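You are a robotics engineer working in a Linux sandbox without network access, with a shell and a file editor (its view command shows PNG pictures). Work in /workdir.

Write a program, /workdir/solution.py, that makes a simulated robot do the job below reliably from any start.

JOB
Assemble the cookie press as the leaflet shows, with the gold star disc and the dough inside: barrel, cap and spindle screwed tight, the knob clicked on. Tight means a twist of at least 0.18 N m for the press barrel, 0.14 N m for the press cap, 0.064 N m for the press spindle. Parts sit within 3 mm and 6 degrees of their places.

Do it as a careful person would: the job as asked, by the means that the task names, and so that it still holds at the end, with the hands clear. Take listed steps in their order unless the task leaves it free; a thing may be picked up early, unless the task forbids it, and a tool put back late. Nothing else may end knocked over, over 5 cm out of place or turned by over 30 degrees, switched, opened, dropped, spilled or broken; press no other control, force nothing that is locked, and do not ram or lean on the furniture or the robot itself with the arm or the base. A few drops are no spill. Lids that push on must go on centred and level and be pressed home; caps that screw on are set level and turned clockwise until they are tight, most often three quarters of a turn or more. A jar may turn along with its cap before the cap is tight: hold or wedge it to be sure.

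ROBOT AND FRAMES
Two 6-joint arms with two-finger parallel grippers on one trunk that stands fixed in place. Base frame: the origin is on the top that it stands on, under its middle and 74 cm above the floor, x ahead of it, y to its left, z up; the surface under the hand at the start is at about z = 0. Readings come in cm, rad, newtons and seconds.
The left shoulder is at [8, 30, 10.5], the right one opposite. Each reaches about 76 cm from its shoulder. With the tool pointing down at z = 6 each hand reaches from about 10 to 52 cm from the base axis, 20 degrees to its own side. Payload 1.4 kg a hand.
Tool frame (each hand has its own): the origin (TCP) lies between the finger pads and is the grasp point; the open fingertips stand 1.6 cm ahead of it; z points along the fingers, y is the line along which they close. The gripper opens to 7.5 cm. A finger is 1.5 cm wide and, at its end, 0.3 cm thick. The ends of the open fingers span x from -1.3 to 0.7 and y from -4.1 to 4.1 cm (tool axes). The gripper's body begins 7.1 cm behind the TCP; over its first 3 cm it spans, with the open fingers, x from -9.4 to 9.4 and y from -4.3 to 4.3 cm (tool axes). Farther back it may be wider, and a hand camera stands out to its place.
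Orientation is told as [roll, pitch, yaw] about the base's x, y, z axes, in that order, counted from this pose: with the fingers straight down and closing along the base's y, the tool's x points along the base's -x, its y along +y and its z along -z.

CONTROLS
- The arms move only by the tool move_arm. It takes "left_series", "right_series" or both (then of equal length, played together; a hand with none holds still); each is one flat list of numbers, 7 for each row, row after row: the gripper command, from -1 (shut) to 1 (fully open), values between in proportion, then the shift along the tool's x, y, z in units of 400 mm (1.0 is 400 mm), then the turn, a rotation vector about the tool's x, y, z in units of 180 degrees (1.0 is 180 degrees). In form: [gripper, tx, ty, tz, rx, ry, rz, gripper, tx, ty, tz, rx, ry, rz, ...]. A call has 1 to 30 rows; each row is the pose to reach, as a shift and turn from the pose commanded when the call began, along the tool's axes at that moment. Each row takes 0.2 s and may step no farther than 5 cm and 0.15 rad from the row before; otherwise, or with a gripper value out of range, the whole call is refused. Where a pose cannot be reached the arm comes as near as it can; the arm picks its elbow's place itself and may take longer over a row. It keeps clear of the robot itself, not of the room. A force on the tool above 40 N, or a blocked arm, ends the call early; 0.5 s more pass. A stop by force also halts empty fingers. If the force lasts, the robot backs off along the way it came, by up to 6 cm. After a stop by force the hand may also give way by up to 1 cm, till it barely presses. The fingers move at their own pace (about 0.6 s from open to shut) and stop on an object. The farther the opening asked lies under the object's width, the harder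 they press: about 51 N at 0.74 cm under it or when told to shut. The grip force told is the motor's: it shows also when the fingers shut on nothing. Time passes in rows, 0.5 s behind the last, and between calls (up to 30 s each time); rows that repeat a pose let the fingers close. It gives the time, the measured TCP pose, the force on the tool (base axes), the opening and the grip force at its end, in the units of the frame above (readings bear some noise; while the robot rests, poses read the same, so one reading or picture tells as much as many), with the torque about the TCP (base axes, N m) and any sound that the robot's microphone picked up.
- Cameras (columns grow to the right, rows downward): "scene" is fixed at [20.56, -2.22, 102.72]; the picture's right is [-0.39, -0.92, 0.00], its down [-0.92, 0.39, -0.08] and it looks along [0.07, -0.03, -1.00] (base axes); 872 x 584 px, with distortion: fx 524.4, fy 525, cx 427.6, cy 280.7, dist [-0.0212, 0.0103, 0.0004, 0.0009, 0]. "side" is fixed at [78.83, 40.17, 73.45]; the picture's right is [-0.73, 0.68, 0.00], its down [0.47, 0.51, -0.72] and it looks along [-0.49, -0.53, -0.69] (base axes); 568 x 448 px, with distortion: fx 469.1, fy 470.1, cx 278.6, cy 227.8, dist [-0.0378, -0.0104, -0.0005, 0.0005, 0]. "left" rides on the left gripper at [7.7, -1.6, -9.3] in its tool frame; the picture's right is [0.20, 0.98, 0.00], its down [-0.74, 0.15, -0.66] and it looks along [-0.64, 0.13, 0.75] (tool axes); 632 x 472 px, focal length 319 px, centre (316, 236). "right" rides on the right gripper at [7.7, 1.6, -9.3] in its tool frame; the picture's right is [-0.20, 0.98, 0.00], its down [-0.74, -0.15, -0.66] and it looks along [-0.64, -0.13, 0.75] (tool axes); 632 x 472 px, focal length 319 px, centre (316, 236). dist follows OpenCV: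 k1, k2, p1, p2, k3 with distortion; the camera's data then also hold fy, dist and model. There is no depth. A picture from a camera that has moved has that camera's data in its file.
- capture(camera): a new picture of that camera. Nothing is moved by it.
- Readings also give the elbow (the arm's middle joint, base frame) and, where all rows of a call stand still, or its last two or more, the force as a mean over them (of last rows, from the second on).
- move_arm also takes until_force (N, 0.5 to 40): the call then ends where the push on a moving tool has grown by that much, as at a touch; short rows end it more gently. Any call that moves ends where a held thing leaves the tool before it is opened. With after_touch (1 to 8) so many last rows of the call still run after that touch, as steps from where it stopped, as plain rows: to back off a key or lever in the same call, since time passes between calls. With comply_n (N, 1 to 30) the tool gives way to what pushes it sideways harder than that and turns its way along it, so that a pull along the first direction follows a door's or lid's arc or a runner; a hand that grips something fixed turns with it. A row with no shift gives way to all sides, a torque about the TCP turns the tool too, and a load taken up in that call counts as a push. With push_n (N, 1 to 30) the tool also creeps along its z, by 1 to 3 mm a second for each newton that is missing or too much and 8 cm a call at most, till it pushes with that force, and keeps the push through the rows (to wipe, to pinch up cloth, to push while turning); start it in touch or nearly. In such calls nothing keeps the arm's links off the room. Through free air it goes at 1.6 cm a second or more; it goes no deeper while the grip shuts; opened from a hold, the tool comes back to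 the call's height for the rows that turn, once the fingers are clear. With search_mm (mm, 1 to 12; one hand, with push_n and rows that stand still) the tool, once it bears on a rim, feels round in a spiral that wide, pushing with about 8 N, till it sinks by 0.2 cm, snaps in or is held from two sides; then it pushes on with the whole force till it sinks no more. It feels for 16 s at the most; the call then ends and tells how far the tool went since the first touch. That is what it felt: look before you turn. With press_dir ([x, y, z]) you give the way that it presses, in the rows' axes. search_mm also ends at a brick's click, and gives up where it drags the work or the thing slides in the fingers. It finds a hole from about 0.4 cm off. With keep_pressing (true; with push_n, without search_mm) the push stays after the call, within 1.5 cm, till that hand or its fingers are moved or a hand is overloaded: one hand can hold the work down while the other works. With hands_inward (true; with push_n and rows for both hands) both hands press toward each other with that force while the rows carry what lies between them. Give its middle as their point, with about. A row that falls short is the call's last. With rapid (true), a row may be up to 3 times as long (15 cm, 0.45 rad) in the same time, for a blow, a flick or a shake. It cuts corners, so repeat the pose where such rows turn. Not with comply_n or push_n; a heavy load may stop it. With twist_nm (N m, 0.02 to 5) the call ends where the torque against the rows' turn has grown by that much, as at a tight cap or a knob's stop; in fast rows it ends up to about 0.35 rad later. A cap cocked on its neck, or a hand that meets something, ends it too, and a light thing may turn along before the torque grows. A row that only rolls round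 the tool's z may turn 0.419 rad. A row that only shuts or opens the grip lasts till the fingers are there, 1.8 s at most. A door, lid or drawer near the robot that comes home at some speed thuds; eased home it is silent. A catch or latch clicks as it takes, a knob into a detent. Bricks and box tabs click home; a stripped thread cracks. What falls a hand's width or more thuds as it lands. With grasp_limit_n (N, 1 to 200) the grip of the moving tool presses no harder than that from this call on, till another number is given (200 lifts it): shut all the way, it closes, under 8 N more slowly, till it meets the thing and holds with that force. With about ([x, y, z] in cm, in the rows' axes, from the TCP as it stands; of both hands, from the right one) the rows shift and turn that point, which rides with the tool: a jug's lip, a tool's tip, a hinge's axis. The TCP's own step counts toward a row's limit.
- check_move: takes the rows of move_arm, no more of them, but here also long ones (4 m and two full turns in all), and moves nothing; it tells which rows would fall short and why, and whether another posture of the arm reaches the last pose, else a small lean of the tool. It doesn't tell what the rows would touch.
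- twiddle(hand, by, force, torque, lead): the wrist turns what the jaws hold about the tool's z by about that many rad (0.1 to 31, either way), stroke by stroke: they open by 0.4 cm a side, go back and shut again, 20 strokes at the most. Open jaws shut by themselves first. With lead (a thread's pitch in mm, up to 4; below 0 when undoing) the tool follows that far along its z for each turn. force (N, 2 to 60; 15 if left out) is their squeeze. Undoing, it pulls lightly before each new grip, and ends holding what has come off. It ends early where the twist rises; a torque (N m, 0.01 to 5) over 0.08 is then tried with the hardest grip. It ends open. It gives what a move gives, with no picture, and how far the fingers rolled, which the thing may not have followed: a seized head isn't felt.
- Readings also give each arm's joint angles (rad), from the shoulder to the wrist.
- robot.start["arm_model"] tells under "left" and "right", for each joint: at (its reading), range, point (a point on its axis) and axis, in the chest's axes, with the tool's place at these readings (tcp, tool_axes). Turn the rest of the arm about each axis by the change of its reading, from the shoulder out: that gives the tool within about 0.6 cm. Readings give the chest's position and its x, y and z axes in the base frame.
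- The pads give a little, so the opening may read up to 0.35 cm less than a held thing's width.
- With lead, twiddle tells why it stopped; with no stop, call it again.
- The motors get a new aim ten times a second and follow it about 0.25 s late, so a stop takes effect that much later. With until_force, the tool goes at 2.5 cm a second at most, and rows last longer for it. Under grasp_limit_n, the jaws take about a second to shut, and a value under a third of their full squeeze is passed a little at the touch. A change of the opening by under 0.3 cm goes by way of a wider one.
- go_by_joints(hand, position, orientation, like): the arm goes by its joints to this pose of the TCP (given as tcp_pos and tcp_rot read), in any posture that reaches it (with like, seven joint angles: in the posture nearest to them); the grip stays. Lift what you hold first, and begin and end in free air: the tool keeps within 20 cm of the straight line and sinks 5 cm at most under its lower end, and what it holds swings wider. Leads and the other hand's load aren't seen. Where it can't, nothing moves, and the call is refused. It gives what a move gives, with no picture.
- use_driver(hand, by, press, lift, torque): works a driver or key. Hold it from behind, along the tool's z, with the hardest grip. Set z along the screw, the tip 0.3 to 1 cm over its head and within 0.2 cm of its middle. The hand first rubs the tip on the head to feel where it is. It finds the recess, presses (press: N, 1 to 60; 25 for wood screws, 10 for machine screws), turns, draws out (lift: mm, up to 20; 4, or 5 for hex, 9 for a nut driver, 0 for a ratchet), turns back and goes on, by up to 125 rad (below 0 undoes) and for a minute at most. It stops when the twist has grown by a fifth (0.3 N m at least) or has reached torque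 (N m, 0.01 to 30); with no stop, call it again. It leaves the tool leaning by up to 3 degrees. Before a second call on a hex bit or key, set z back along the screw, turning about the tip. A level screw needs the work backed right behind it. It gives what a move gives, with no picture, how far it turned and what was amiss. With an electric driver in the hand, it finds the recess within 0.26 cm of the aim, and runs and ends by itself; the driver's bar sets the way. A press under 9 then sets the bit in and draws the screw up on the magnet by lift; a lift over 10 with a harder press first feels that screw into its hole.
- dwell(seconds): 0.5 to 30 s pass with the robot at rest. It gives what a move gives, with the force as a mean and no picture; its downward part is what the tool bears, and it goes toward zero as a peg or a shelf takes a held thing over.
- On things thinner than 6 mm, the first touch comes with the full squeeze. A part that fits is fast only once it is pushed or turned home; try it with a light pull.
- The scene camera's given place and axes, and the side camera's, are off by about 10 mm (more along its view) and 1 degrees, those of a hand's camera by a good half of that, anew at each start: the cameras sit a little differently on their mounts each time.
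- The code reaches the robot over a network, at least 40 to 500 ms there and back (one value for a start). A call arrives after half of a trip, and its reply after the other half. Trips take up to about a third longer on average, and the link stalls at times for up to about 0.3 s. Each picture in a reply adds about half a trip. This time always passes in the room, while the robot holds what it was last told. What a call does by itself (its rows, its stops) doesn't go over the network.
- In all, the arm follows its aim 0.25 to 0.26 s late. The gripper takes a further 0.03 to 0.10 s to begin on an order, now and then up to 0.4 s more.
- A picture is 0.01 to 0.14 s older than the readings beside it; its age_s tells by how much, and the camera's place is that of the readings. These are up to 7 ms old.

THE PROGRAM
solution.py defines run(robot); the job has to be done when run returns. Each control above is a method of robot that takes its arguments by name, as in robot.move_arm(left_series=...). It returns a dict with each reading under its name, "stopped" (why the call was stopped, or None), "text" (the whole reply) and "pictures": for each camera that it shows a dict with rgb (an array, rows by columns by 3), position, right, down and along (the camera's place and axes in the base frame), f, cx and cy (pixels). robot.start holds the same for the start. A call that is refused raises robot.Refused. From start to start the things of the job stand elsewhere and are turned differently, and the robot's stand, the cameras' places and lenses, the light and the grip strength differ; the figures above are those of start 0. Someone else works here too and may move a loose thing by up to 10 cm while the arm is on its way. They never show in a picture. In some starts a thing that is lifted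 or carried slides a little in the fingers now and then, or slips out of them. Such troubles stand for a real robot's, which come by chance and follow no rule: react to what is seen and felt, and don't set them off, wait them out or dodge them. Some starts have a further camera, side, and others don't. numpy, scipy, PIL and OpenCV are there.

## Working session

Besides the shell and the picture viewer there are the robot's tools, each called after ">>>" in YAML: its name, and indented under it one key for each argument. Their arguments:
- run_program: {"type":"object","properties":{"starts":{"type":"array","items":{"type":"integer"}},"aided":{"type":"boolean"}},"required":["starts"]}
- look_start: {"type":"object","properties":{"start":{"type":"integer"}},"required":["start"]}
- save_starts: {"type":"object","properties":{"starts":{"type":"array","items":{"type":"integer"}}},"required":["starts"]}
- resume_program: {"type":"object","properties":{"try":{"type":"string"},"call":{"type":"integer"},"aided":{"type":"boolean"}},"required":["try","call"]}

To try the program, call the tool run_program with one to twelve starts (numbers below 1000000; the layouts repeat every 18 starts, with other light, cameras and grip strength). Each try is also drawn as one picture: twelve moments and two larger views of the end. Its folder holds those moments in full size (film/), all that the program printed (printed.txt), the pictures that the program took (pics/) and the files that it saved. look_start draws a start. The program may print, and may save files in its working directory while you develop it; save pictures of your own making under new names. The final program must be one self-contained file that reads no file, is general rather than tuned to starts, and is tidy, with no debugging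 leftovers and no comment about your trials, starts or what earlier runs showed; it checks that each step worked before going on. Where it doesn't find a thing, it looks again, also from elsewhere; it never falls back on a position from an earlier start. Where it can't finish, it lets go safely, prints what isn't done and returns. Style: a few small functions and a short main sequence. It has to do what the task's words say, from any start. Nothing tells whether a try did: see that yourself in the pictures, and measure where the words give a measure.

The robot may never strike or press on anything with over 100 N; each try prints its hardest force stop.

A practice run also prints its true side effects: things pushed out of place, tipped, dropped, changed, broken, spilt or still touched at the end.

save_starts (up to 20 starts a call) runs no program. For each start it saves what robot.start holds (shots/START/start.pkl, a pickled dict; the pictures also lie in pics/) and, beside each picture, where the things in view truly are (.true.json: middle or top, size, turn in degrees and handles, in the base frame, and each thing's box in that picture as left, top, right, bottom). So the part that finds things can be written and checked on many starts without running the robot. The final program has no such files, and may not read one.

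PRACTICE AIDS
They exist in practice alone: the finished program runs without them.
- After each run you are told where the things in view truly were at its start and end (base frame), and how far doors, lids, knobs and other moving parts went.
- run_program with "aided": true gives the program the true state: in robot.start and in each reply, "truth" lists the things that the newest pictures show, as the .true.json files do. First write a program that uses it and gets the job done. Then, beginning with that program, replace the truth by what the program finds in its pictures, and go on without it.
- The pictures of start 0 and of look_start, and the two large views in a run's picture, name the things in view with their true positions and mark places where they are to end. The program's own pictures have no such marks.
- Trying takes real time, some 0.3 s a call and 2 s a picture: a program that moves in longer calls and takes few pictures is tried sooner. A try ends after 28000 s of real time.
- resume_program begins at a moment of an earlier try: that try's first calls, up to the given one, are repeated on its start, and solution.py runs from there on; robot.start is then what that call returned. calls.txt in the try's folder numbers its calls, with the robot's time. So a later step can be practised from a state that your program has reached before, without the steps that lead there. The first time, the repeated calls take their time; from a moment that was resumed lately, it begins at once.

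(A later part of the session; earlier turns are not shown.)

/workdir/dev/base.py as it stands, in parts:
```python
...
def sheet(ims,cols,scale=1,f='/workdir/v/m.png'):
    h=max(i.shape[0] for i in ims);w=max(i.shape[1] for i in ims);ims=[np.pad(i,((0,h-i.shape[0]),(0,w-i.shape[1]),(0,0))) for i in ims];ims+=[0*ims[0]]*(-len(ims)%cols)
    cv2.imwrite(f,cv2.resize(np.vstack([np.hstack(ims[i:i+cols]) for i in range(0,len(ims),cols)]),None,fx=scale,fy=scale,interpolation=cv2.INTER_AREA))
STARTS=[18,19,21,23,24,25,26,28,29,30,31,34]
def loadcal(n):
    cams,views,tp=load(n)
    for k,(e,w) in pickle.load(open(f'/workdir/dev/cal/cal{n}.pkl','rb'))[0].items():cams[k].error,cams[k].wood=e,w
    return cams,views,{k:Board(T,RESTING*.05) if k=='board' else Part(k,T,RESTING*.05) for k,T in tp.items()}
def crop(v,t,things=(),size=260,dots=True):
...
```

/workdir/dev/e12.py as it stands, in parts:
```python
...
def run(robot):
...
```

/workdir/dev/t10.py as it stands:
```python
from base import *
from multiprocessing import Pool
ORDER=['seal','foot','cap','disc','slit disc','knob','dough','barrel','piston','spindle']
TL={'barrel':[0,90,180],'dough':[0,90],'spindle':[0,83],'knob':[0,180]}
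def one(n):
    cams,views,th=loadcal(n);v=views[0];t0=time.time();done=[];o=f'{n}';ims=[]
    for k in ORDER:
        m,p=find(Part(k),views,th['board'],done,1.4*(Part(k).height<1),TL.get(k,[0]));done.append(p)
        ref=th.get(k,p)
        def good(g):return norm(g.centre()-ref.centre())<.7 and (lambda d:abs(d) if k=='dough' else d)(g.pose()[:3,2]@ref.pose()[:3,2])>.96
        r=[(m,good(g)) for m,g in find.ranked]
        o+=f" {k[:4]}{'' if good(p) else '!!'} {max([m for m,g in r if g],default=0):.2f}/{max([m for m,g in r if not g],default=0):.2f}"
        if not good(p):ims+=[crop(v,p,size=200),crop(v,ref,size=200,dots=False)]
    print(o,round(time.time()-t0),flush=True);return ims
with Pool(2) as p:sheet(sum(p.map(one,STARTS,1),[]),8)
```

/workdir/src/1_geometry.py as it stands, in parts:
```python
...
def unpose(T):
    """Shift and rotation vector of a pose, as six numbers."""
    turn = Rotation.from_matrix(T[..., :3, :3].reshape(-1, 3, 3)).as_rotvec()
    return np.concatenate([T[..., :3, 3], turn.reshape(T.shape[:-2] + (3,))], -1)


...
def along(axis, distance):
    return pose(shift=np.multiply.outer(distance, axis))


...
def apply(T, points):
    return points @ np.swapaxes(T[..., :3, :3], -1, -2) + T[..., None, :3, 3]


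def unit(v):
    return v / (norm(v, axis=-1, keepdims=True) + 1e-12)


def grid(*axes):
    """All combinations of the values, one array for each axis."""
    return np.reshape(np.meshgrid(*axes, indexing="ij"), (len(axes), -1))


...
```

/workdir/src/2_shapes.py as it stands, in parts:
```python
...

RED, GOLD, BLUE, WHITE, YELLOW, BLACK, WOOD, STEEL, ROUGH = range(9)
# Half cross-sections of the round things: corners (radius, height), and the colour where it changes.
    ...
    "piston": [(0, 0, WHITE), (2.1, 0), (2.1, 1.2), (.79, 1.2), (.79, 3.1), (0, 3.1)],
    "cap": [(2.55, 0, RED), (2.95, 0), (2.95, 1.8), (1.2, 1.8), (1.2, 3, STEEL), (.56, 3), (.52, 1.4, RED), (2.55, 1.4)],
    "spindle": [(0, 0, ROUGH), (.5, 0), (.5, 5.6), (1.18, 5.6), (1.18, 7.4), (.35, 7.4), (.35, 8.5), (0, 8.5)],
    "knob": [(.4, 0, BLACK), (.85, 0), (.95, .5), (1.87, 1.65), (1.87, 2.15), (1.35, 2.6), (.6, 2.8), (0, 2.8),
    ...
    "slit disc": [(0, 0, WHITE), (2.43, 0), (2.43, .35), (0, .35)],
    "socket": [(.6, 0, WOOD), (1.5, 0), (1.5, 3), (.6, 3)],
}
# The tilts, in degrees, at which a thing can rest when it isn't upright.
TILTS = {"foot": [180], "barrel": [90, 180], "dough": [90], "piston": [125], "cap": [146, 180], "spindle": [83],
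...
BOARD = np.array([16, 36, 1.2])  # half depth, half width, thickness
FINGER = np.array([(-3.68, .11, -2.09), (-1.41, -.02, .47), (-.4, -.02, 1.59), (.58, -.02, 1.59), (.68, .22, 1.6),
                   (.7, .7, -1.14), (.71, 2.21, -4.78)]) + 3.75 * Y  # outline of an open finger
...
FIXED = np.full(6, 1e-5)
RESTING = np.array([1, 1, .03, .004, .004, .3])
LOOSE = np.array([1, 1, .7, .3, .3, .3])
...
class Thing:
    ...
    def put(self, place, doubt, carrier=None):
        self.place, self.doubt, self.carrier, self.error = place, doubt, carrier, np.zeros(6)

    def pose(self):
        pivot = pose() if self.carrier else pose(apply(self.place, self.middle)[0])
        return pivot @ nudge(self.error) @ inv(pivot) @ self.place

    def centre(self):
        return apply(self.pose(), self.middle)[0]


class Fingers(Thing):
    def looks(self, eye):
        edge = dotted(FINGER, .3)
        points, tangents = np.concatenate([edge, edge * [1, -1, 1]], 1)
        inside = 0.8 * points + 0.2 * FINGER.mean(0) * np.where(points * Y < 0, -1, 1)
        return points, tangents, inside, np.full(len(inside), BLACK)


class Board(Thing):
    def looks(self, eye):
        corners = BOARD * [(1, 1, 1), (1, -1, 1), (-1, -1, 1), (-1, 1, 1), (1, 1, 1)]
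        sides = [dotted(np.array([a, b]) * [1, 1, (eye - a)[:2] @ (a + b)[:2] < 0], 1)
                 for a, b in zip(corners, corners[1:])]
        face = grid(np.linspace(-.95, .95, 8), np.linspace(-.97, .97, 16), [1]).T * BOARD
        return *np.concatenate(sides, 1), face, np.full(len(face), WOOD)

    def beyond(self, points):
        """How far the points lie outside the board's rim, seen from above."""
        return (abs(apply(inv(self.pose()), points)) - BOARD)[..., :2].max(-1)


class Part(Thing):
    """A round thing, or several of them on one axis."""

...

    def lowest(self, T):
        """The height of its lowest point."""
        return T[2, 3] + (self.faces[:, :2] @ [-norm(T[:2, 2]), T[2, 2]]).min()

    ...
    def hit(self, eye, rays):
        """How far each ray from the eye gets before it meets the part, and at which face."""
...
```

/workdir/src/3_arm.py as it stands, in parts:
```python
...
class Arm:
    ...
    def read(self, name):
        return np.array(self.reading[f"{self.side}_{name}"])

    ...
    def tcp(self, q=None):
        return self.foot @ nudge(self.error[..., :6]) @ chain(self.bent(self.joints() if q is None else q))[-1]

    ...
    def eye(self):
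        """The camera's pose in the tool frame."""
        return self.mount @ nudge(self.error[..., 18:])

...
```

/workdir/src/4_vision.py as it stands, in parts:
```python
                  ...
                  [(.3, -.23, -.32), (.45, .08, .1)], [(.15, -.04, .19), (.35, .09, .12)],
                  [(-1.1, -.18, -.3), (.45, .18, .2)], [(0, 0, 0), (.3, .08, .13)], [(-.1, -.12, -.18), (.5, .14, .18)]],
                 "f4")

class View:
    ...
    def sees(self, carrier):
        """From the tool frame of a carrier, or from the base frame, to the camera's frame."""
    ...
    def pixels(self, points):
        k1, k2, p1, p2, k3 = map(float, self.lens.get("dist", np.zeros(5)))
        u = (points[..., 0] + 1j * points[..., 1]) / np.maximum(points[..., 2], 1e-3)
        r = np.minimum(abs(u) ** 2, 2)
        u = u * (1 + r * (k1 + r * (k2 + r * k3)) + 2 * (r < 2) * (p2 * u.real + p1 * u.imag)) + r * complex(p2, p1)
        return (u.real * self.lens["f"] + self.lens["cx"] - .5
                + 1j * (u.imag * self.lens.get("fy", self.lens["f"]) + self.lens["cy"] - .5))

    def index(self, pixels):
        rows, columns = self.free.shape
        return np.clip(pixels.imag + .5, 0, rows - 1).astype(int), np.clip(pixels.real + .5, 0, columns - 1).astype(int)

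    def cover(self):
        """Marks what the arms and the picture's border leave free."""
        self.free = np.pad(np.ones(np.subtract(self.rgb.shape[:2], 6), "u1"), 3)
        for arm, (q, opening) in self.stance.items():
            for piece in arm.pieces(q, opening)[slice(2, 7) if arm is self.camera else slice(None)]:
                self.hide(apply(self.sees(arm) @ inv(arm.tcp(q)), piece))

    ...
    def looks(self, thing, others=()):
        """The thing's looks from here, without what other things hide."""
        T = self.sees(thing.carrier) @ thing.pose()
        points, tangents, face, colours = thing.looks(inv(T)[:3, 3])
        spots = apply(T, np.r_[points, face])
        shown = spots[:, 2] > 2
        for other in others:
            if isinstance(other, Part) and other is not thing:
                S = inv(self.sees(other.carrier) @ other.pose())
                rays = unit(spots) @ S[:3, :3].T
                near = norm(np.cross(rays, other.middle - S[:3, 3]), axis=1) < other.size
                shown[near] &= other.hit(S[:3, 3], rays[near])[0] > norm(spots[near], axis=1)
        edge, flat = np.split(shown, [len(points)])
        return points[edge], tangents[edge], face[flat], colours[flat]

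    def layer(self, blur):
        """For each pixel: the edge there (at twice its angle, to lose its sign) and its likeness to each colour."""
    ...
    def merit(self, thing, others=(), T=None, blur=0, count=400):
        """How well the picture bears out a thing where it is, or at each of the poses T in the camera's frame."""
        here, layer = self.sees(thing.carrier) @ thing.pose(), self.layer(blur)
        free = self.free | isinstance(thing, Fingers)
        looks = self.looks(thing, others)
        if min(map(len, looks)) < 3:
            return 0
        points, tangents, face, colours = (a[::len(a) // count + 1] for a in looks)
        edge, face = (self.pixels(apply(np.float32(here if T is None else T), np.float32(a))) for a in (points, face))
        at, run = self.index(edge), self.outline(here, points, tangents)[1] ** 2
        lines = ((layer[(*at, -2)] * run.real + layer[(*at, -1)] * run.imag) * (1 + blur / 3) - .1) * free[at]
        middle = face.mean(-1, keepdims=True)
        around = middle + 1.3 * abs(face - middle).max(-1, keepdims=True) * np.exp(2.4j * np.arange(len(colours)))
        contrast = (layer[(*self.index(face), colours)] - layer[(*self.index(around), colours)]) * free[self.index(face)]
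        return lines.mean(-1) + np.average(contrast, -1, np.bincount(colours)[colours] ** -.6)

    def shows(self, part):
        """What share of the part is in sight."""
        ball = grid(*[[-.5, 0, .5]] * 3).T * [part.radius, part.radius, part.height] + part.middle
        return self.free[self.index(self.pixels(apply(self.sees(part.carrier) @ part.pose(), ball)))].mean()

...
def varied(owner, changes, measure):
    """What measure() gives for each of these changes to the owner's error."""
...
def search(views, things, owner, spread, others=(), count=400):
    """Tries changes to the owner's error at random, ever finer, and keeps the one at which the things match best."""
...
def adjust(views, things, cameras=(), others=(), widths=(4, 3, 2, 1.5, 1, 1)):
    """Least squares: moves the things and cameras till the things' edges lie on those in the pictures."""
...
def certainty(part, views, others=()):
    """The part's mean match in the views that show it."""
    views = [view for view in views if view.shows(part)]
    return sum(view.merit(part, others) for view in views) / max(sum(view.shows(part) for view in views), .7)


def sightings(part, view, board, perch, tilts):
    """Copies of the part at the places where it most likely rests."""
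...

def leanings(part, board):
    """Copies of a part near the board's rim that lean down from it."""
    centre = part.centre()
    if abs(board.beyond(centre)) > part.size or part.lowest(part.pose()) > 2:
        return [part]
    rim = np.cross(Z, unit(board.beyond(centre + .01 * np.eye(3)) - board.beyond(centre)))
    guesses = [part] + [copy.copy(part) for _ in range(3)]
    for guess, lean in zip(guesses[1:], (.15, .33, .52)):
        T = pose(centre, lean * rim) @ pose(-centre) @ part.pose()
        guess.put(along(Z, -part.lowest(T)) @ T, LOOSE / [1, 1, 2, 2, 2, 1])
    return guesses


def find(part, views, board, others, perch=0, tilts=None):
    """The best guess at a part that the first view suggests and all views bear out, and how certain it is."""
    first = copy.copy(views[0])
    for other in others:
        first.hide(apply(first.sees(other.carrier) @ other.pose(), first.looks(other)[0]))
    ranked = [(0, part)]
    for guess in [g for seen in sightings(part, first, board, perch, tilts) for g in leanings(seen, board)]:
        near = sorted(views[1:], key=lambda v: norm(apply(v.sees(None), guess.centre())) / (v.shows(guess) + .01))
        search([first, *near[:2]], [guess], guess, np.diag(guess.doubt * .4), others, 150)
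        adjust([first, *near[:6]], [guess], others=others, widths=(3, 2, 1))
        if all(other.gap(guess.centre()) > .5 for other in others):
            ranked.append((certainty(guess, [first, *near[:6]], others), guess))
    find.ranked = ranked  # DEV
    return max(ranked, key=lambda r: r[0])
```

```bash
cd /workdir/dev && cat > t8.py <<'E'
from base import *
ims=[]
for n,k in((24,'cap'),(26,'foot'),(26,'piston'),(28,'piston'),(34,'piston'),(23,'barrel')):
    cams,views,th=loadcal(n);o=[t for q,t in th.items() if q not in(k,'board')]
    m,p=find(Part(k),views,th['board'],o,0,[0,90] if k=='barrel' else [0]);print(n,k,th[k].centre(),th[k].pose()[:3,2],certainty(th[k],views),views[0].merit(th[k],blur=2))
    for m,g in find.ranked[1:]:print('   ',round(m,2),g.centre(),g.pose()[:3,2])
    if k=='barrel':p=th[k]
    near=sorted(views[1:], key=lambda v: norm(apply(v.sees(None), p.centre())) / (v.shows(p) + .01))
    ims+=[crop(v,p,size=200) for v in [views[0]]+near[:3]]
for n in(18,19,21,26):
    cams,views,th=loadcal(n);p=Part('socket',th['board'].pose()@pose([-4,-20,1.2]),RESTING);p.size=7
    ims+=[crop(v,p,size=200) for v in (views[0],views[4])]
sheet(ims,8)
E
python3 t8.py
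```

```text
24 cap [ 27.2 -37.1   2.3] [-0.22  0.16  0.96] 0.6570975087690242 0.7239711921000276
    0.67 [ 27.19 -36.98   2.68] [-0. -0.  1.]
    0.95 [ 27.23 -37.14   2.25] [-0.21 -0.2   0.96]
    0.96 [ 27.23 -37.13   2.27] [-0.22 -0.2   0.95]
    0.94 [ 27.24 -37.13   2.28] [-0.25 -0.19  0.95]
26 foot [28.7 -6.3  2.3] [ 0.17 -0.04  0.98] 0.7710183829232568 1.5696700133942199
    0.99 [28.78 -6.4   1.69] [-0.01 -0.    1.  ]
    1.19 [28.55 -6.32  2.42] [-0.18 -0.    0.98]
    1.19 [28.54 -6.32  2.45] [-0.18  0.    0.98]
    0.98 [28.46 -6.46  2.92] [-0.23 -0.1   0.97]
    0.94 [28.76 -6.39  1.69] [-0. -0.  1.]
    1.18 [28.55 -6.31  2.42] [-0.18 -0.    0.98]
    1.19 [28.52 -6.31  2.47] [-0.19  0.01  0.98]
    1.06 [28.38 -6.34  2.68] [-0.26 -0.    0.96]
    0.98 [28.71 -6.39  1.69] [-0. -0.  1.]
    1.19 [28.55 -6.32  2.41] [-0.18  0.    0.98]
    1.19 [28.55 -6.32  2.44] [-0.18  0.    0.98]
    1.1 [28.42 -6.33  2.54] [-0.24 -0.01  0.97]
26 piston [30.8  3.   2.3] [ 0.44 -0.23  0.87] 0.4016398649477631 0.7320296445602821
    0.82 [31.11  3.01  1.54] [-0.  0.  1.]
    1.01 [30.79  3.    1.91] [-0.37  0.02  0.93]
    1.14 [30.72  3.    2.28] [-0.44  0.01  0.9 ]
    1.21 [30.76  3.    2.16] [-0.49  0.01  0.87]
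28 piston [ 36.  -39.    2.3] [-0.39  0.33  0.86] 0.40460797749745275 0.5205253033180288
    0.36 [ 36.14 -39.66   1.56] [-0. -0.  1.]
    0.59 [ 36.06 -39.27   2.37] [-0.02 -0.15  0.99]
    0.71 [ 36.04 -39.27   2.41] [ 0.01 -0.44  0.9 ]
    0.71 [ 36.02 -39.17   2.48] [ 0.02 -0.44  0.9 ]
    0.26 [ 61.12 -26.32   1.55] [-0. -0.  1.]
    0.29 [ 61.09 -26.19   1.97] [-0.12  0.13  0.98]
    0.28 [ 61.18 -26.15   2.25] [0.27 0.11 0.96]
    0.35 [ 60.94 -26.11   2.14] [0.53 0.12 0.84]
    0.07 [ 38.87 -22.35   2.74] [0. 0. 1.]
34 piston [ 46.4 -37.7   2.8] [0. 0. 1.] 0.7728811449457077 0.6925636955627708
    0.38 [ 48.22 -39.27   1.56] [-0. -0.  1.]
    0.61 [ 46.84 -38.02   2.31] [ 0.02 -0.08  1.  ]
    0.51 [ 47.33 -38.37   2.38] [ 0.19 -0.08  0.98]
    0.46 [ 47.32 -38.37   2.09] [ 0.27 -0.35  0.9 ]
    0.35 [ 42.42 -40.63   1.54] [0. 0. 1.]
23 barrel [19.7  0.1  2.4] [-1.    0.02  0.  ] 0.5761154729690002 0.47370171299383945
    0.01 [22.47 -5.71  2.47] [-0.01 -1.    0.  ]
    0.06 [22.54 -5.86  2.09] [-0.   -1.    0.06]
    0.02 [22.46 -5.77  2.42] [-0.02 -1.    0.01]
    0.03 [22.61 -5.7   2.26] [ 0. -1. -0.]
    0.08 [ 16.67 -34.31   2.47] [1.   0.04 0.  ]
    0.16 [ 32.3  -40.27   2.5 ] [ 1.   -0.01  0.  ]
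    0.16 [ 32.29 -39.85   2.91] [ 1.   -0.04  0.  ]
    0.17 [ 32.04 -40.01   2.77] [1.   0.08 0.05]
    0.17 [ 31.93 -39.96   2.84] [0.99 0.13 0.06]
    0.03 [15.74 -0.5   5.5 ] [0. 0. 1.]
    0.13 [32.08  7.79  3.66] [ 0.99 -0.12  0.  ]
    0.0 [31.91  7.76  2.68] [ 0.92 -0.14  0.36]
    -0.03 [30.88  7.85  4.06] [0.74 0.59 0.31]
    0.03 [32.5   9.25  4.97] [0.76 0.38 0.52]
    0.09 [ 46.1  -40.03   2.48] [ 1.   -0.01 -0.  ]
    0.08 [ 46.1  -40.54   2.07] [1.   0.01 0.02]
    0.09 [ 46.15 -40.15   2.41] [ 1. -0.  0.]
    0.08 [ 46.   -40.17   2.19] [1.   0.01 0.05]
```

View /workdir/v/m.png

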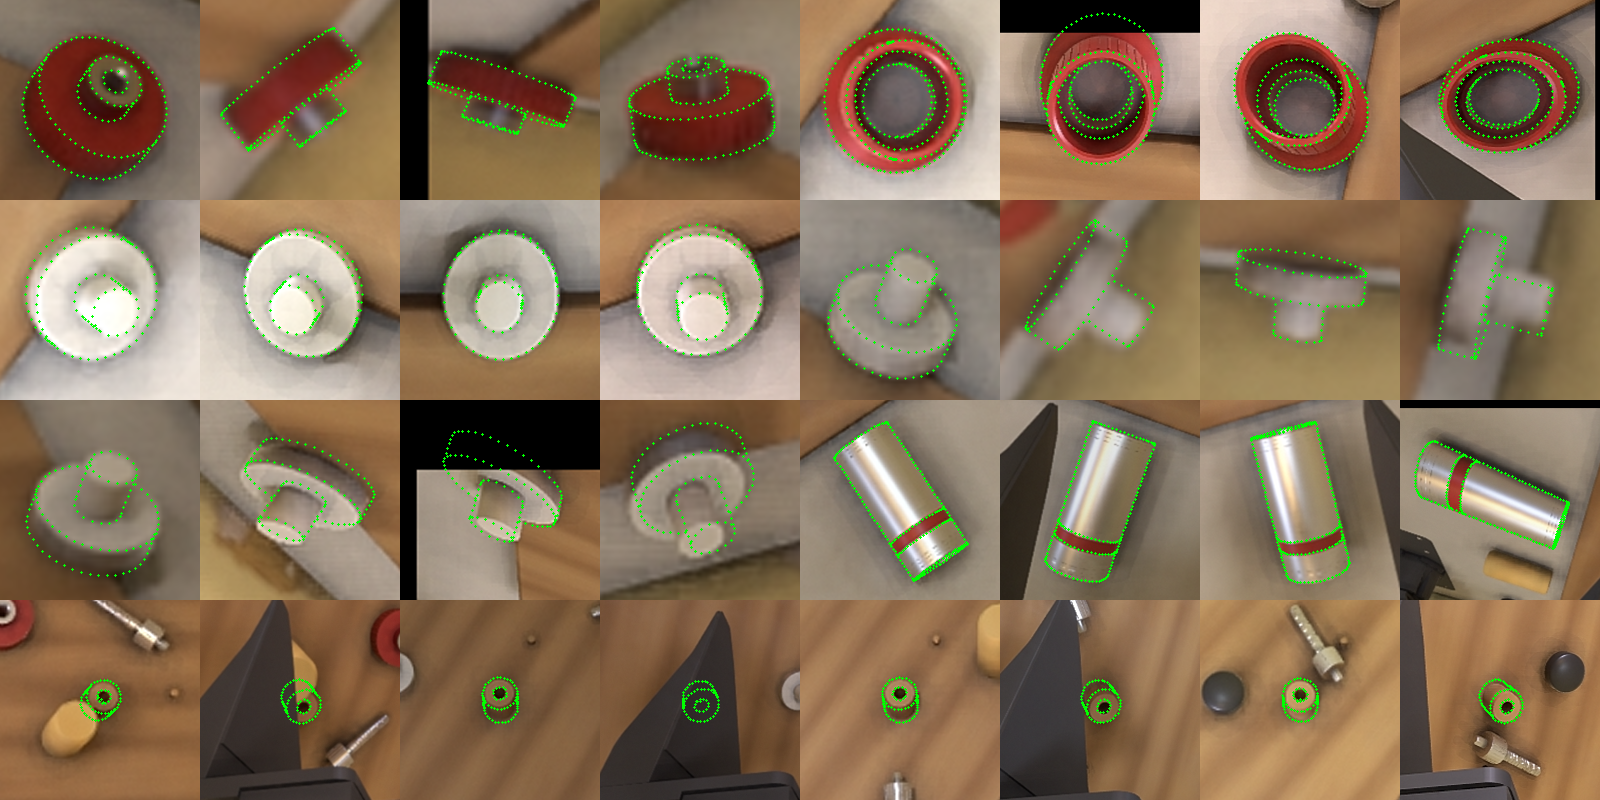

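```bash
cd /workdir/dev && cat > t8.py <<'E'
from base import *
cams,views,th=loadcal(23);v=views[0];b=th['barrel'];c=b.centre();P=b.pose()
busy = cv2.blur(norm(v.layer(1)[..., -2:], axis=2) ** 2 * v.free, (41, 41)) * v.free
print(busy[v.index(v.pixels(apply(v.sees(None),c)))])
for a in(0,.06,.12,-.12):
    b.place=pose(c,a*Z)@pose(-c)@P;print([v.merit(b,blur=2,count=k) for k in(60,70,400)])
for g in sightings(b,v,th['board'],0,[0,90]):print(g.centre(),g.pose()[:3,2],v.merit(g,blur=2,count=60))
import cProfile,pstats
cProfile.run("find(Part('barrel'),views,th['board'],[t for q,t in th.items() if q not in('barrel','board')],0,[0,90,180])",'/tmp/p');pstats.Stats('/tmp/p').sort_stats('cumtime').print_stats(16)
E
python3 t8.py | cut -c1-150
```

```text
[0.51]
[np.float64(0.4974058701940928), np.float64(0.4969405007879347), np.float64(0.47370171299383945)]
[np.float64(0.3909808348136418), np.float64(0.4247688306920821), np.float64(0.4424890397065498)]
[np.float64(0.2708436070613857), np.float64(0.3185403273398641), np.float64(0.3450538826165665)]
[np.float64(0.3853496012627443), np.float64(0.3939261303982683), np.float64(0.3788045043600207)]
[36.1 11.5  6.7] [0. 0. 1.] 0.6297225917180306
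[34.1  3.7  6.7] [0. 0. 1.] 0.5261251093507449
[23.1  -5.9   2.47] [ 0.04 -1.    0.  ] 0.4794069664237641
[28.3 20.3  6.7] [0. 0. 1.] 0.43584305213179514
[ 33.7 -14.1   6.7] [0. 0. 1.] 0.41870651095007955
[ 16.7  -35.5    2.47] [1. 0. 0.] 0.438721016189262
Tue Dec 22 15:14:27 2026    /tmp/p

         5292708 function calls (5289539 primitive calls) in 24.329 seconds

   Ordered by: cumulative time
   List reduced from 257 to 16 due to restriction <16>

   ncalls  tottime  percall  cumtime  percall filename:lineno(function)
        1    0.000    0.000   24.329   24.329 {built-in method builtins.exec}
        1    0.000    0.000   24.329   24.329 <string>:1(<module>)
        1    0.001    0.001   24.328   24.328 /workdir/src/4_vision.py:229(find)
      815    3.730    0.005   17.917    0.022 /workdir/src/4_vision.py:94(merit)
        1    0.101    0.101    9.487    9.487 /workdir/src/4_vision.py:196(sightings)
      129    0.002    0.000    8.949    0.069 {built-in method builtins.sum}
      992    0.290    0.000    7.971    0.008 /workdir/src/4_vision.py:65(looks)
       24    0.024    0.001    7.196    0.300 /workdir/src/4_vision.py:137(search)
      332    0.003    0.000    5.301    0.016 /workdir/src/4_vision.py:147(<genexpr>)
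     9833    0.088    0.000    4.682    0.000 /workdir/src/4_vision.py:25(sees)
       23    0.000    0.000    3.786    0.165 /workdir/src/4_vision.py:190(certainty)
      184    0.001    0.000    3.503    0.019 /workdir/src/4_vision.py:193(<genexpr>)
     2445    0.049    0.000    3.429    0.001 /workdir/src/4_vision.py:102(<genexpr>)
     6530    0.054    0.000    3.095    0.000 /workdir/src/3_arm.py:36(tcp)
       24    0.076    0.003    3.087    0.129 /workdir/src/4_vision.py:154(adjust)
      992    0.710    0.001    2.782    0.003 /workdir/src/2_shapes.py:142(looks)
```

```bash
cd /workdir && python3 - <<'E'
s=open('src/2_shapes.py').read()
s=s.replace("WOOD, STEEL, ROUGH = range(9)","WOOD, STEEL = range(8)").replace('"spindle": [(0, 0, ROUGH)','"spindle": [(0, 0, STEEL)').replace("(1.2, 1.8), (1.2, 3, STEEL)","(1.2, 1.8, STEEL), (1.2, 3)")
s=s.replace('''    "socket": [(.6, 0, WOOD), (1.5, 0), (1.5, 3), (.6, 3)],
''','''    "socket": [(.6, 0, WOOD), (1.4, 0), (1.4, 3), (.6, 3)],
    "peg": [(0, 0, WOOD), (.35, 0), (.35, 1.2), (0, 1.2)],
    "stand": [(0, 0, WOOD), (1.4, 0), (1.4, 1.4), (0, 1.4)],
    "posts": [(2, 0, WOOD), (2.4, 0), (2.4, 1.4), (2, 1.4)],
''')
s=s.replace('''FINGER = ''','''FITTINGS = [("socket", -4, -20), ("peg", -4, -26), ("stand", -12.5, 15), ("stand", -12.5, 23), ("posts", -4.5, 13.5)]
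FINGER = ''')
a=s.index('# The tilts');b=s.index('BOARD = ')
s=s[:a]+'''# The loose things, the plainest to see first, and the tilts in degrees at which they often and seldom rest.
TILTS = {"seal": ([0], []), "foot": ([0], [180]), "cap": ([0], [90, 146, 180]), "disc": ([0], []),
         "slit disc": ([0], []), "knob": ([0, 180], [58]), "dough": ([0, 90], []), "barrel": ([0, 90, 180], []),
         "piston": ([0], [90, 125]), "spindle": ([0, 83], [])}
'''+s[b:]
open('src/2_shapes.py','w').write(s)
s=open('src/4_vision.py').read()
s=s.replace(''', [(0, 0, 0), (.3, .08, .13)], [(-.1, -.12, -.18), (.5, .14, .18)]],
                 "f4")''',''', [(0, 0, 0), (.3, .08, .13)]], "f4")''')
s=s.replace("np.bincount(colours)[colours] ** -.6","(colours != STEEL) + .01")
s=s.replace('''        T = self.sees(thing.carrier) @ thing.pose()
        points, tangents, face, colours = thing.looks''','''        sees = {carrier: self.sees(carrier) for carrier in {t.carrier for t in (thing, *others)}}
        T = sees[thing.carrier] @ thing.pose()
        points, tangents, face, colours = thing.looks''').replace("S = inv(self.sees(other.carrier) @ other.pose())","S = inv(sees[other.carrier] @ other.pose())")
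s=s.replace('''                shown[near] &= other.hit(S[:3, 3], rays[near])[0] > norm(spots[near], axis=1)''','''                if near.any():
                    shown[near] &= other.hit(S[:3, 3], rays[near])[0] > norm(spots[near], axis=1)''')
a=s.index('def leanings');b=s.index('def find(')
s=s[:a]+'''def leanings(part, view, board):
    """The ways in which a part seen near the board's rim may rest: beside it, on it, or leaning down from it."""
    centre = part.centre()
    if abs(board.beyond(centre)) > part.size + 1 or part.lowest(part.pose()) > 2:
        return [part]
    rim = np.cross(Z, unit(board.beyond(centre + .01 * np.eye(3)) - board.beyond(centre)))
    ray = inv(view.sees(None))[:3, 3] - centre
    guesses = [copy.copy(part) for _ in range(4)]
    for guess, lean, level in zip(guesses, (0, 0, .2, .45), (0, BOARD[2], 0, 0)):
        T = pose(centre, lean * rim) @ pose(-centre) @ part.pose()
        guess.put(along(ray / ray[2], level - part.lowest(T)) @ T, LOOSE / [1, 1, 2, 2, 2, 1] if lean else RESTING)
    return guesses


'''+s[b:]
s=s.replace("leanings(seen, board)","leanings(seen, first, board)").replace("def find(part, views, board, others, perch=0, tilts=None):","def find(part, views, board, others, perch, tilts):")
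s=s.replace("ranked.append((certainty(guess, [first, *near[:6]], others), guess))","ranked.append((certainty(guess, [first, *near[:6]], others) - .06 * (guess.doubt is not RESTING), guess))")
s+='''

def learn_wood(camera, views, board):
    """Colours are judged against the board's, as this camera sees it."""
    spots = [(view, view.index(view.pixels(apply(view.sees(None) @ board.pose(), view.looks(board)[2]))))
             for view in views if view.camera is camera]
    camera.wood = np.median(np.vstack([view.rgb[at][view.free[at] > 0] for view, at in spots]), 0)
    for view, _ in spots:
        view.layers = {}


def calibrate(views, board):
    """Finds the board, and the true places of cameras and arms, from the first view on."""
    search(views[:1], [board], board, np.diag([5, 4, 0, 0, 0, .08]))
    for camera in {view.camera for view in views}:
        learn_wood(camera, views, board)
    adjust(views[:1], [board])
    board.put(board.pose(), RESTING * [3, 3, .3, .1, .1, 1])
    marks = []
    for name in list(TILTS)[:7]:
        merit, part = find(Part(name), views[:1], board, marks, Part(name).perch(), TILTS[name][0])
        marks += [part] * int(merit > .7)
        part.put(part.pose(), part.doubt * [3, 3, 1, 1, 1, 1])
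    things, cameras = [board, *marks], [views[0].camera]
    for count, view in enumerate(views[1:], 2):
        camera, own = view.camera, [v for v in views if v.camera is view.camera]
        if camera not in cameras:
            cameras.append(camera)
        if isinstance(camera, Arm):
            if view is own[0]:
                things.append(Fingers(pose(), FIXED, camera))
                search(own[:3], things[-1:], camera, np.diag(camera.doubt)[18:])
                adjust(own[:3], things[-1:], [camera])
            swung = varied(camera, camera.spread, lambda: inv(view.sees(None)))
            spread = unpose(camera.eye() @ view.sees(None) @ swung @ inv(camera.eye()))
            view.cover()
            search([view], [board, *marks], view, np.r_[spread, np.eye(3, 6) * (view is own[0])])
        else:
            search([view], [board, *marks], camera, np.diag(camera.doubt))
        adjust(views[:count], things, cameras, widths=(4, 2.5, 1.5))
    adjust(views, things, cameras, widths=(2, 1.5, 1, 1))
    return marks  # DEV
'''
open('src/4_vision.py','w').write(s)
s=open('src/2_shapes.py').read()
s=s.replace('''    def lowest(self''','''    def perch(self):
        """The thin parts come on stands this high."""
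        return 1.4 * (self.height < 1)

    def lowest(self''')
open('src/2_shapes.py','w').write(s)
E
cd dev && cat > t11.py <<'E'
from base import *
from multiprocessing import Pool
def one(n):
    cams,views,th=loadcal(n);t0=time.time();ref=[inv(v.sees(None)) for v in views];Q=np.array([[.9,.3,0,.2,0,0],[1,.3,0,-.3,0,1.5]]);rt=[cams[s].tcp(Q*cams[s].mirror) for s in('right','left')]
    for c in cams.values():c.error=c.error*0;c.wood=np.array([150,110,75],'f4')
    board=Board(pose([43,0,0]),RESTING*[9,9,1,1,1,1]);marks=calibrate(views,board);G=th['board'].pose()@inv(board.pose())
    d=np.array([unpose(inv(r)@G@inv(v.sees(None))) for r,v in zip(ref,views)]);t1=time.time()
    o=f"{n} {t1-t0:.0f}s gauge {unpose(G)*[1,1,1,57,57,57]} cam {norm(d[2:,:3],axis=1).max():.2f} {57*norm(d[2:,3:],axis=1).max():.2f} ve {max(norm(v.error/v.doubt) for v in views):.1f} tcp {np.array([norm((G@cams[s].tcp(Q*cams[s].mirror)-r)[:,:3,3],axis=1).max() for s,r in zip(('right','left'),rt)])}"
    done=[]
    for v in views:v.cover()
    for k in TILTS:
        m,p=find(Part(k),views,board,done,Part(k).perch(),TILTS[k][0]);done.append(p);e=norm(apply(G,p.centre())-th[k].centre());tl=abs(np.arccos(p.pose()[2,2].clip(-1,1))-np.arccos(th[k].pose()[2,2].clip(-1,1)))*57
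        if e>.25 or tl>3 or m<.65:o+=f' {k} m{m:.2f} e{e:.2f} t{tl:.0f}'
    print(o,round(time.time()-t1),flush=True)
with Pool(2) as p:p.map(one,STARTS,1)
E
timeout 578 python3 t11.py
```

```text
18 75s gauge [ 0.88 -0.52 -0.01 -0.14  0.01  0.31] cam 0.22 0.48 ve 5.1 tcp [0.12 0.07] 37
19 70s gauge [-0.82 -0.34  0.17  0.21  0.24 -0.13] cam 0.19 0.33 ve 3.3 tcp [0.14 0.14] 47
23 75s gauge [-0.18  0.14 -0.15  0.08 -0.18 -0.06] cam 0.26 0.55 ve 3.9 tcp [0.11 0.16] 38
21 79s gauge [ 0.01 -0.02 -0.05 -0.03 -0.09 -0.19] cam 0.12 0.34 ve 4.1 tcp [0.07 0.06] piston m0.61 e0.08 t0 46
24 75s gauge [ 0.51  0.15 -0.45 -0.12 -0.68 -0.03] cam 0.26 0.51 ve 3.7 tcp [0.19 0.14] knob m1.24 e0.22 t4 48
25 82s gauge [ 0.23 -0.19 -0.18 -0.16 -0.31 -0.08] cam 0.10 0.40 ve 4.4 tcp [0.03 0.05] 47
26 76s gauge [-0.53  0.07 -0.01 -0.59 -0.01 -0.19] cam 0.56 0.64 ve 4.3 tcp [0.39 0.44] seal m1.45 e0.32 t0 foot m1.15 e0.38 t0 cap m0.66 e0.47 t0 disc m1.00 e0.39 t0 slit disc m1.07 e0.44 t0 knob m1.20 e0.30 t0 dough m1.05 e0.33 t0 barrel m1.06 e0.46 t0 piston m1.15 e0.33 t1 spindle m1.23 e0.46 t0 36
28 78s gauge [-0.58  0.43 -0.2  -0.32 -0.3  -0.39] cam 0.30 0.56 ve 4.3 tcp [0.13 0.15] slit disc m1.13 e0.26 t0 piston m0.61 e0.33 t6 41
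29 65s gauge [0.79 0.   0.13 0.11 0.15 0.27] cam 1.34 1.60 ve 4.9 tcp [1.13 0.73] seal m1.31 e0.26 t0 foot m1.15 e0.67 t1 cap m1.13 e0.25 t0 disc m1.02 e0.25 t0 slit disc m1.19 e0.31 t0 knob m1.20 e0.28 t0 barrel m0.84 e0.39 t1 piston m0.71 e0.51 t1 spindle m0.95 e0.47 t2 37
```

```bash
cd /workdir && python3 - <<'E'
s=open('src/4_vision.py').read()
s=s.replace('''    board.put(board.pose(), RESTING * [3, 3, .3, .1, .1, 1])
''','')
s=s.replace('''        part.put(part.pose(), part.doubt * [3, 3, 1, 1, 1, 1])
''','''        part.doubt = (LOOSE if board.at_rim(part) else RESTING / 3) * [9, 9, 2, 1, 1, 1]
''')
s=s.replace('''    centre = part.centre()
    if abs(board.beyond(centre)) > part.size + 1 or part.lowest(part.pose()) > 2:
        return [part]
''','''    if not board.at_rim(part):
        return [part]
    centre = part.centre()
''')
open('src/4_vision.py','w').write(s)
s=open('src/2_shapes.py').read()
s=s.replace('''class Board(Thing):
''','''class Board(Thing):
    def __init__(self):
        super().__init__(pose([42, 0, 0]), np.array([9, 9, 1e-3, 1e-5, 1e-5, .2]))

''')
s=s.replace('''[..., :2].max(-1)
''','''[..., :2].max(-1)

    def at_rim(self, part):
        return abs(self.beyond(part.centre())) < part.size + 1 and part.lowest(part.pose()) < 2
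''')
open('src/2_shapes.py','w').write(s)
E
cd dev && sed -i 's/Board(pose(\[43,0,0\]),RESTING\*\[9,9,1,1,1,1\])/Board()/' t11.py && python3 - <<'E'
s=open('base.py').read()
s=s.replace("Board(T,RESTING*.05)","board_at(T)")+"def board_at(T):\n    b=Board();b.put(T,RESTING*.05);return b\n"
open('base.py','w').write(s)
E
nohup python3 t11.py > /tmp/t11.out 2>&1 &
cat /workdir/runs/020_start18/calls.txt | head -8; ls /workdir/runs/020_start18
```

```text
1 0.8 s go_by_joints
2 3.8 s move_arm
3 4.6 s go_by_joints
4 7.8 s move_arm
5 7.9 s capture
6 8.0 s capture
7 11.1 s move_arm
8 11.2 s capture
calls.txt
film
film.png
log.pkl
pics
printed.txt
solution.py
```

```bash
cd /workdir; cat /tmp/t11.out; pgrep -af t11; wc -l src/*
```

```text
18 69s gauge [ 0.85 -0.43  0.   -0.   -0.    0.32] cam 0.23 0.50 ve 5.1 tcp [0.14 0.07] 35
19 66s gauge [-0.55 -0.17  0.    0.    0.   -0.07] cam 0.24 0.48 ve 3.6 tcp [0.21 0.22] 41
23 65s gauge [-0.18  0.1   0.    0.   -0.   -0.04] cam 0.17 0.44 ve 4.0 tcp [0.07 0.11] 32
21 64s gauge [ 0.02  0.03  0.    0.    0.   -0.15] cam 0.14 0.33 ve 3.8 tcp [0.07 0.05] piston m0.61 e0.07 t0 41
  106 src/1_geometry.py
  177 src/2_shapes.py
   84 src/3_arm.py
  285 src/4_vision.py
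  652 total
```

```bash
cd /workdir/dev && cat /tmp/t11.out | tail -8; cat > t8.py <<'E'
from base import *
def ortho(v,x0,x1,y0,y1,z,k):
    xs=np.arange(x1,x0,-1/k);ys=np.arange(y1,y0,-1/k);u=v.pixels(apply(v.sees(None),grid(xs,ys,[z]).T)).reshape(len(xs),len(ys)).astype('c8')
    return cv2.remap(v.lens['rgb'][...,::-1].copy(),u.real.copy(),u.imag.copy(),cv2.INTER_CUBIC)
ims=[];P=[]
for n in STARTS:
    cams,views,th=loadcal(n);b=th['board'].centre()
    im=ortho(views[0],12,78,-52,-19,0,6)
    for y in(-40,-45):im[::6,int((-19-y)*6)]=(0,255,0)
    im[int((78-b[0]-18)*6),::5]=(255,0,0);ims.append(im)
    for v in views[2:]:
        t=th['seal']
        if v.shows(t)>.9:P.append((norm(apply(v.sees(None),t.centre())),np.vstack([ortho(v,b[0]-8.5,b[0]-.5,b[1]+9.5,b[1]+17.5,1.2,24.7),crop(v,t,size=198,dots=False)])))
sheet(ims+[p[1] for p in sorted(P,key=lambda p:p[0])[:4]],8)
E
python3 t8.py
```

```text
18 69s gauge [ 0.85 -0.43  0.   -0.   -0.    0.32] cam 0.23 0.50 ve 5.1 tcp [0.14 0.07] 35
19 66s gauge [-0.55 -0.17  0.    0.    0.   -0.07] cam 0.24 0.48 ve 3.6 tcp [0.21 0.22] 41
23 65s gauge [-0.18  0.1   0.    0.   -0.   -0.04] cam 0.17 0.44 ve 4.0 tcp [0.07 0.11] 32
21 64s gauge [ 0.02  0.03  0.    0.    0.   -0.15] cam 0.14 0.33 ve 3.8 tcp [0.07 0.05] piston m0.61 e0.07 t0 41
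24 70s gauge [0.47 0.18 0.   0.   0.   0.13] cam 0.18 0.38 ve 3.7 tcp [0.08 0.09] knob m1.23 e0.10 t4 32
25 71s gauge [ 0.03 -0.12  0.    0.    0.   -0.03] cam 0.10 0.35 ve 4.4 tcp [0.02 0.07] 27
28 56s gauge [-0.75  0.42  0.   -0.    0.   -0.38] cam 0.17 0.34 ve 4.6 tcp [0.08 0.07] piston m0.62 e0.19 t2 31
26 61s gauge [-0.46 -0.14 -0.   -0.   -0.    0.05] cam 0.25 0.38 ve 4.6 tcp [0.26 0.15] 32
```

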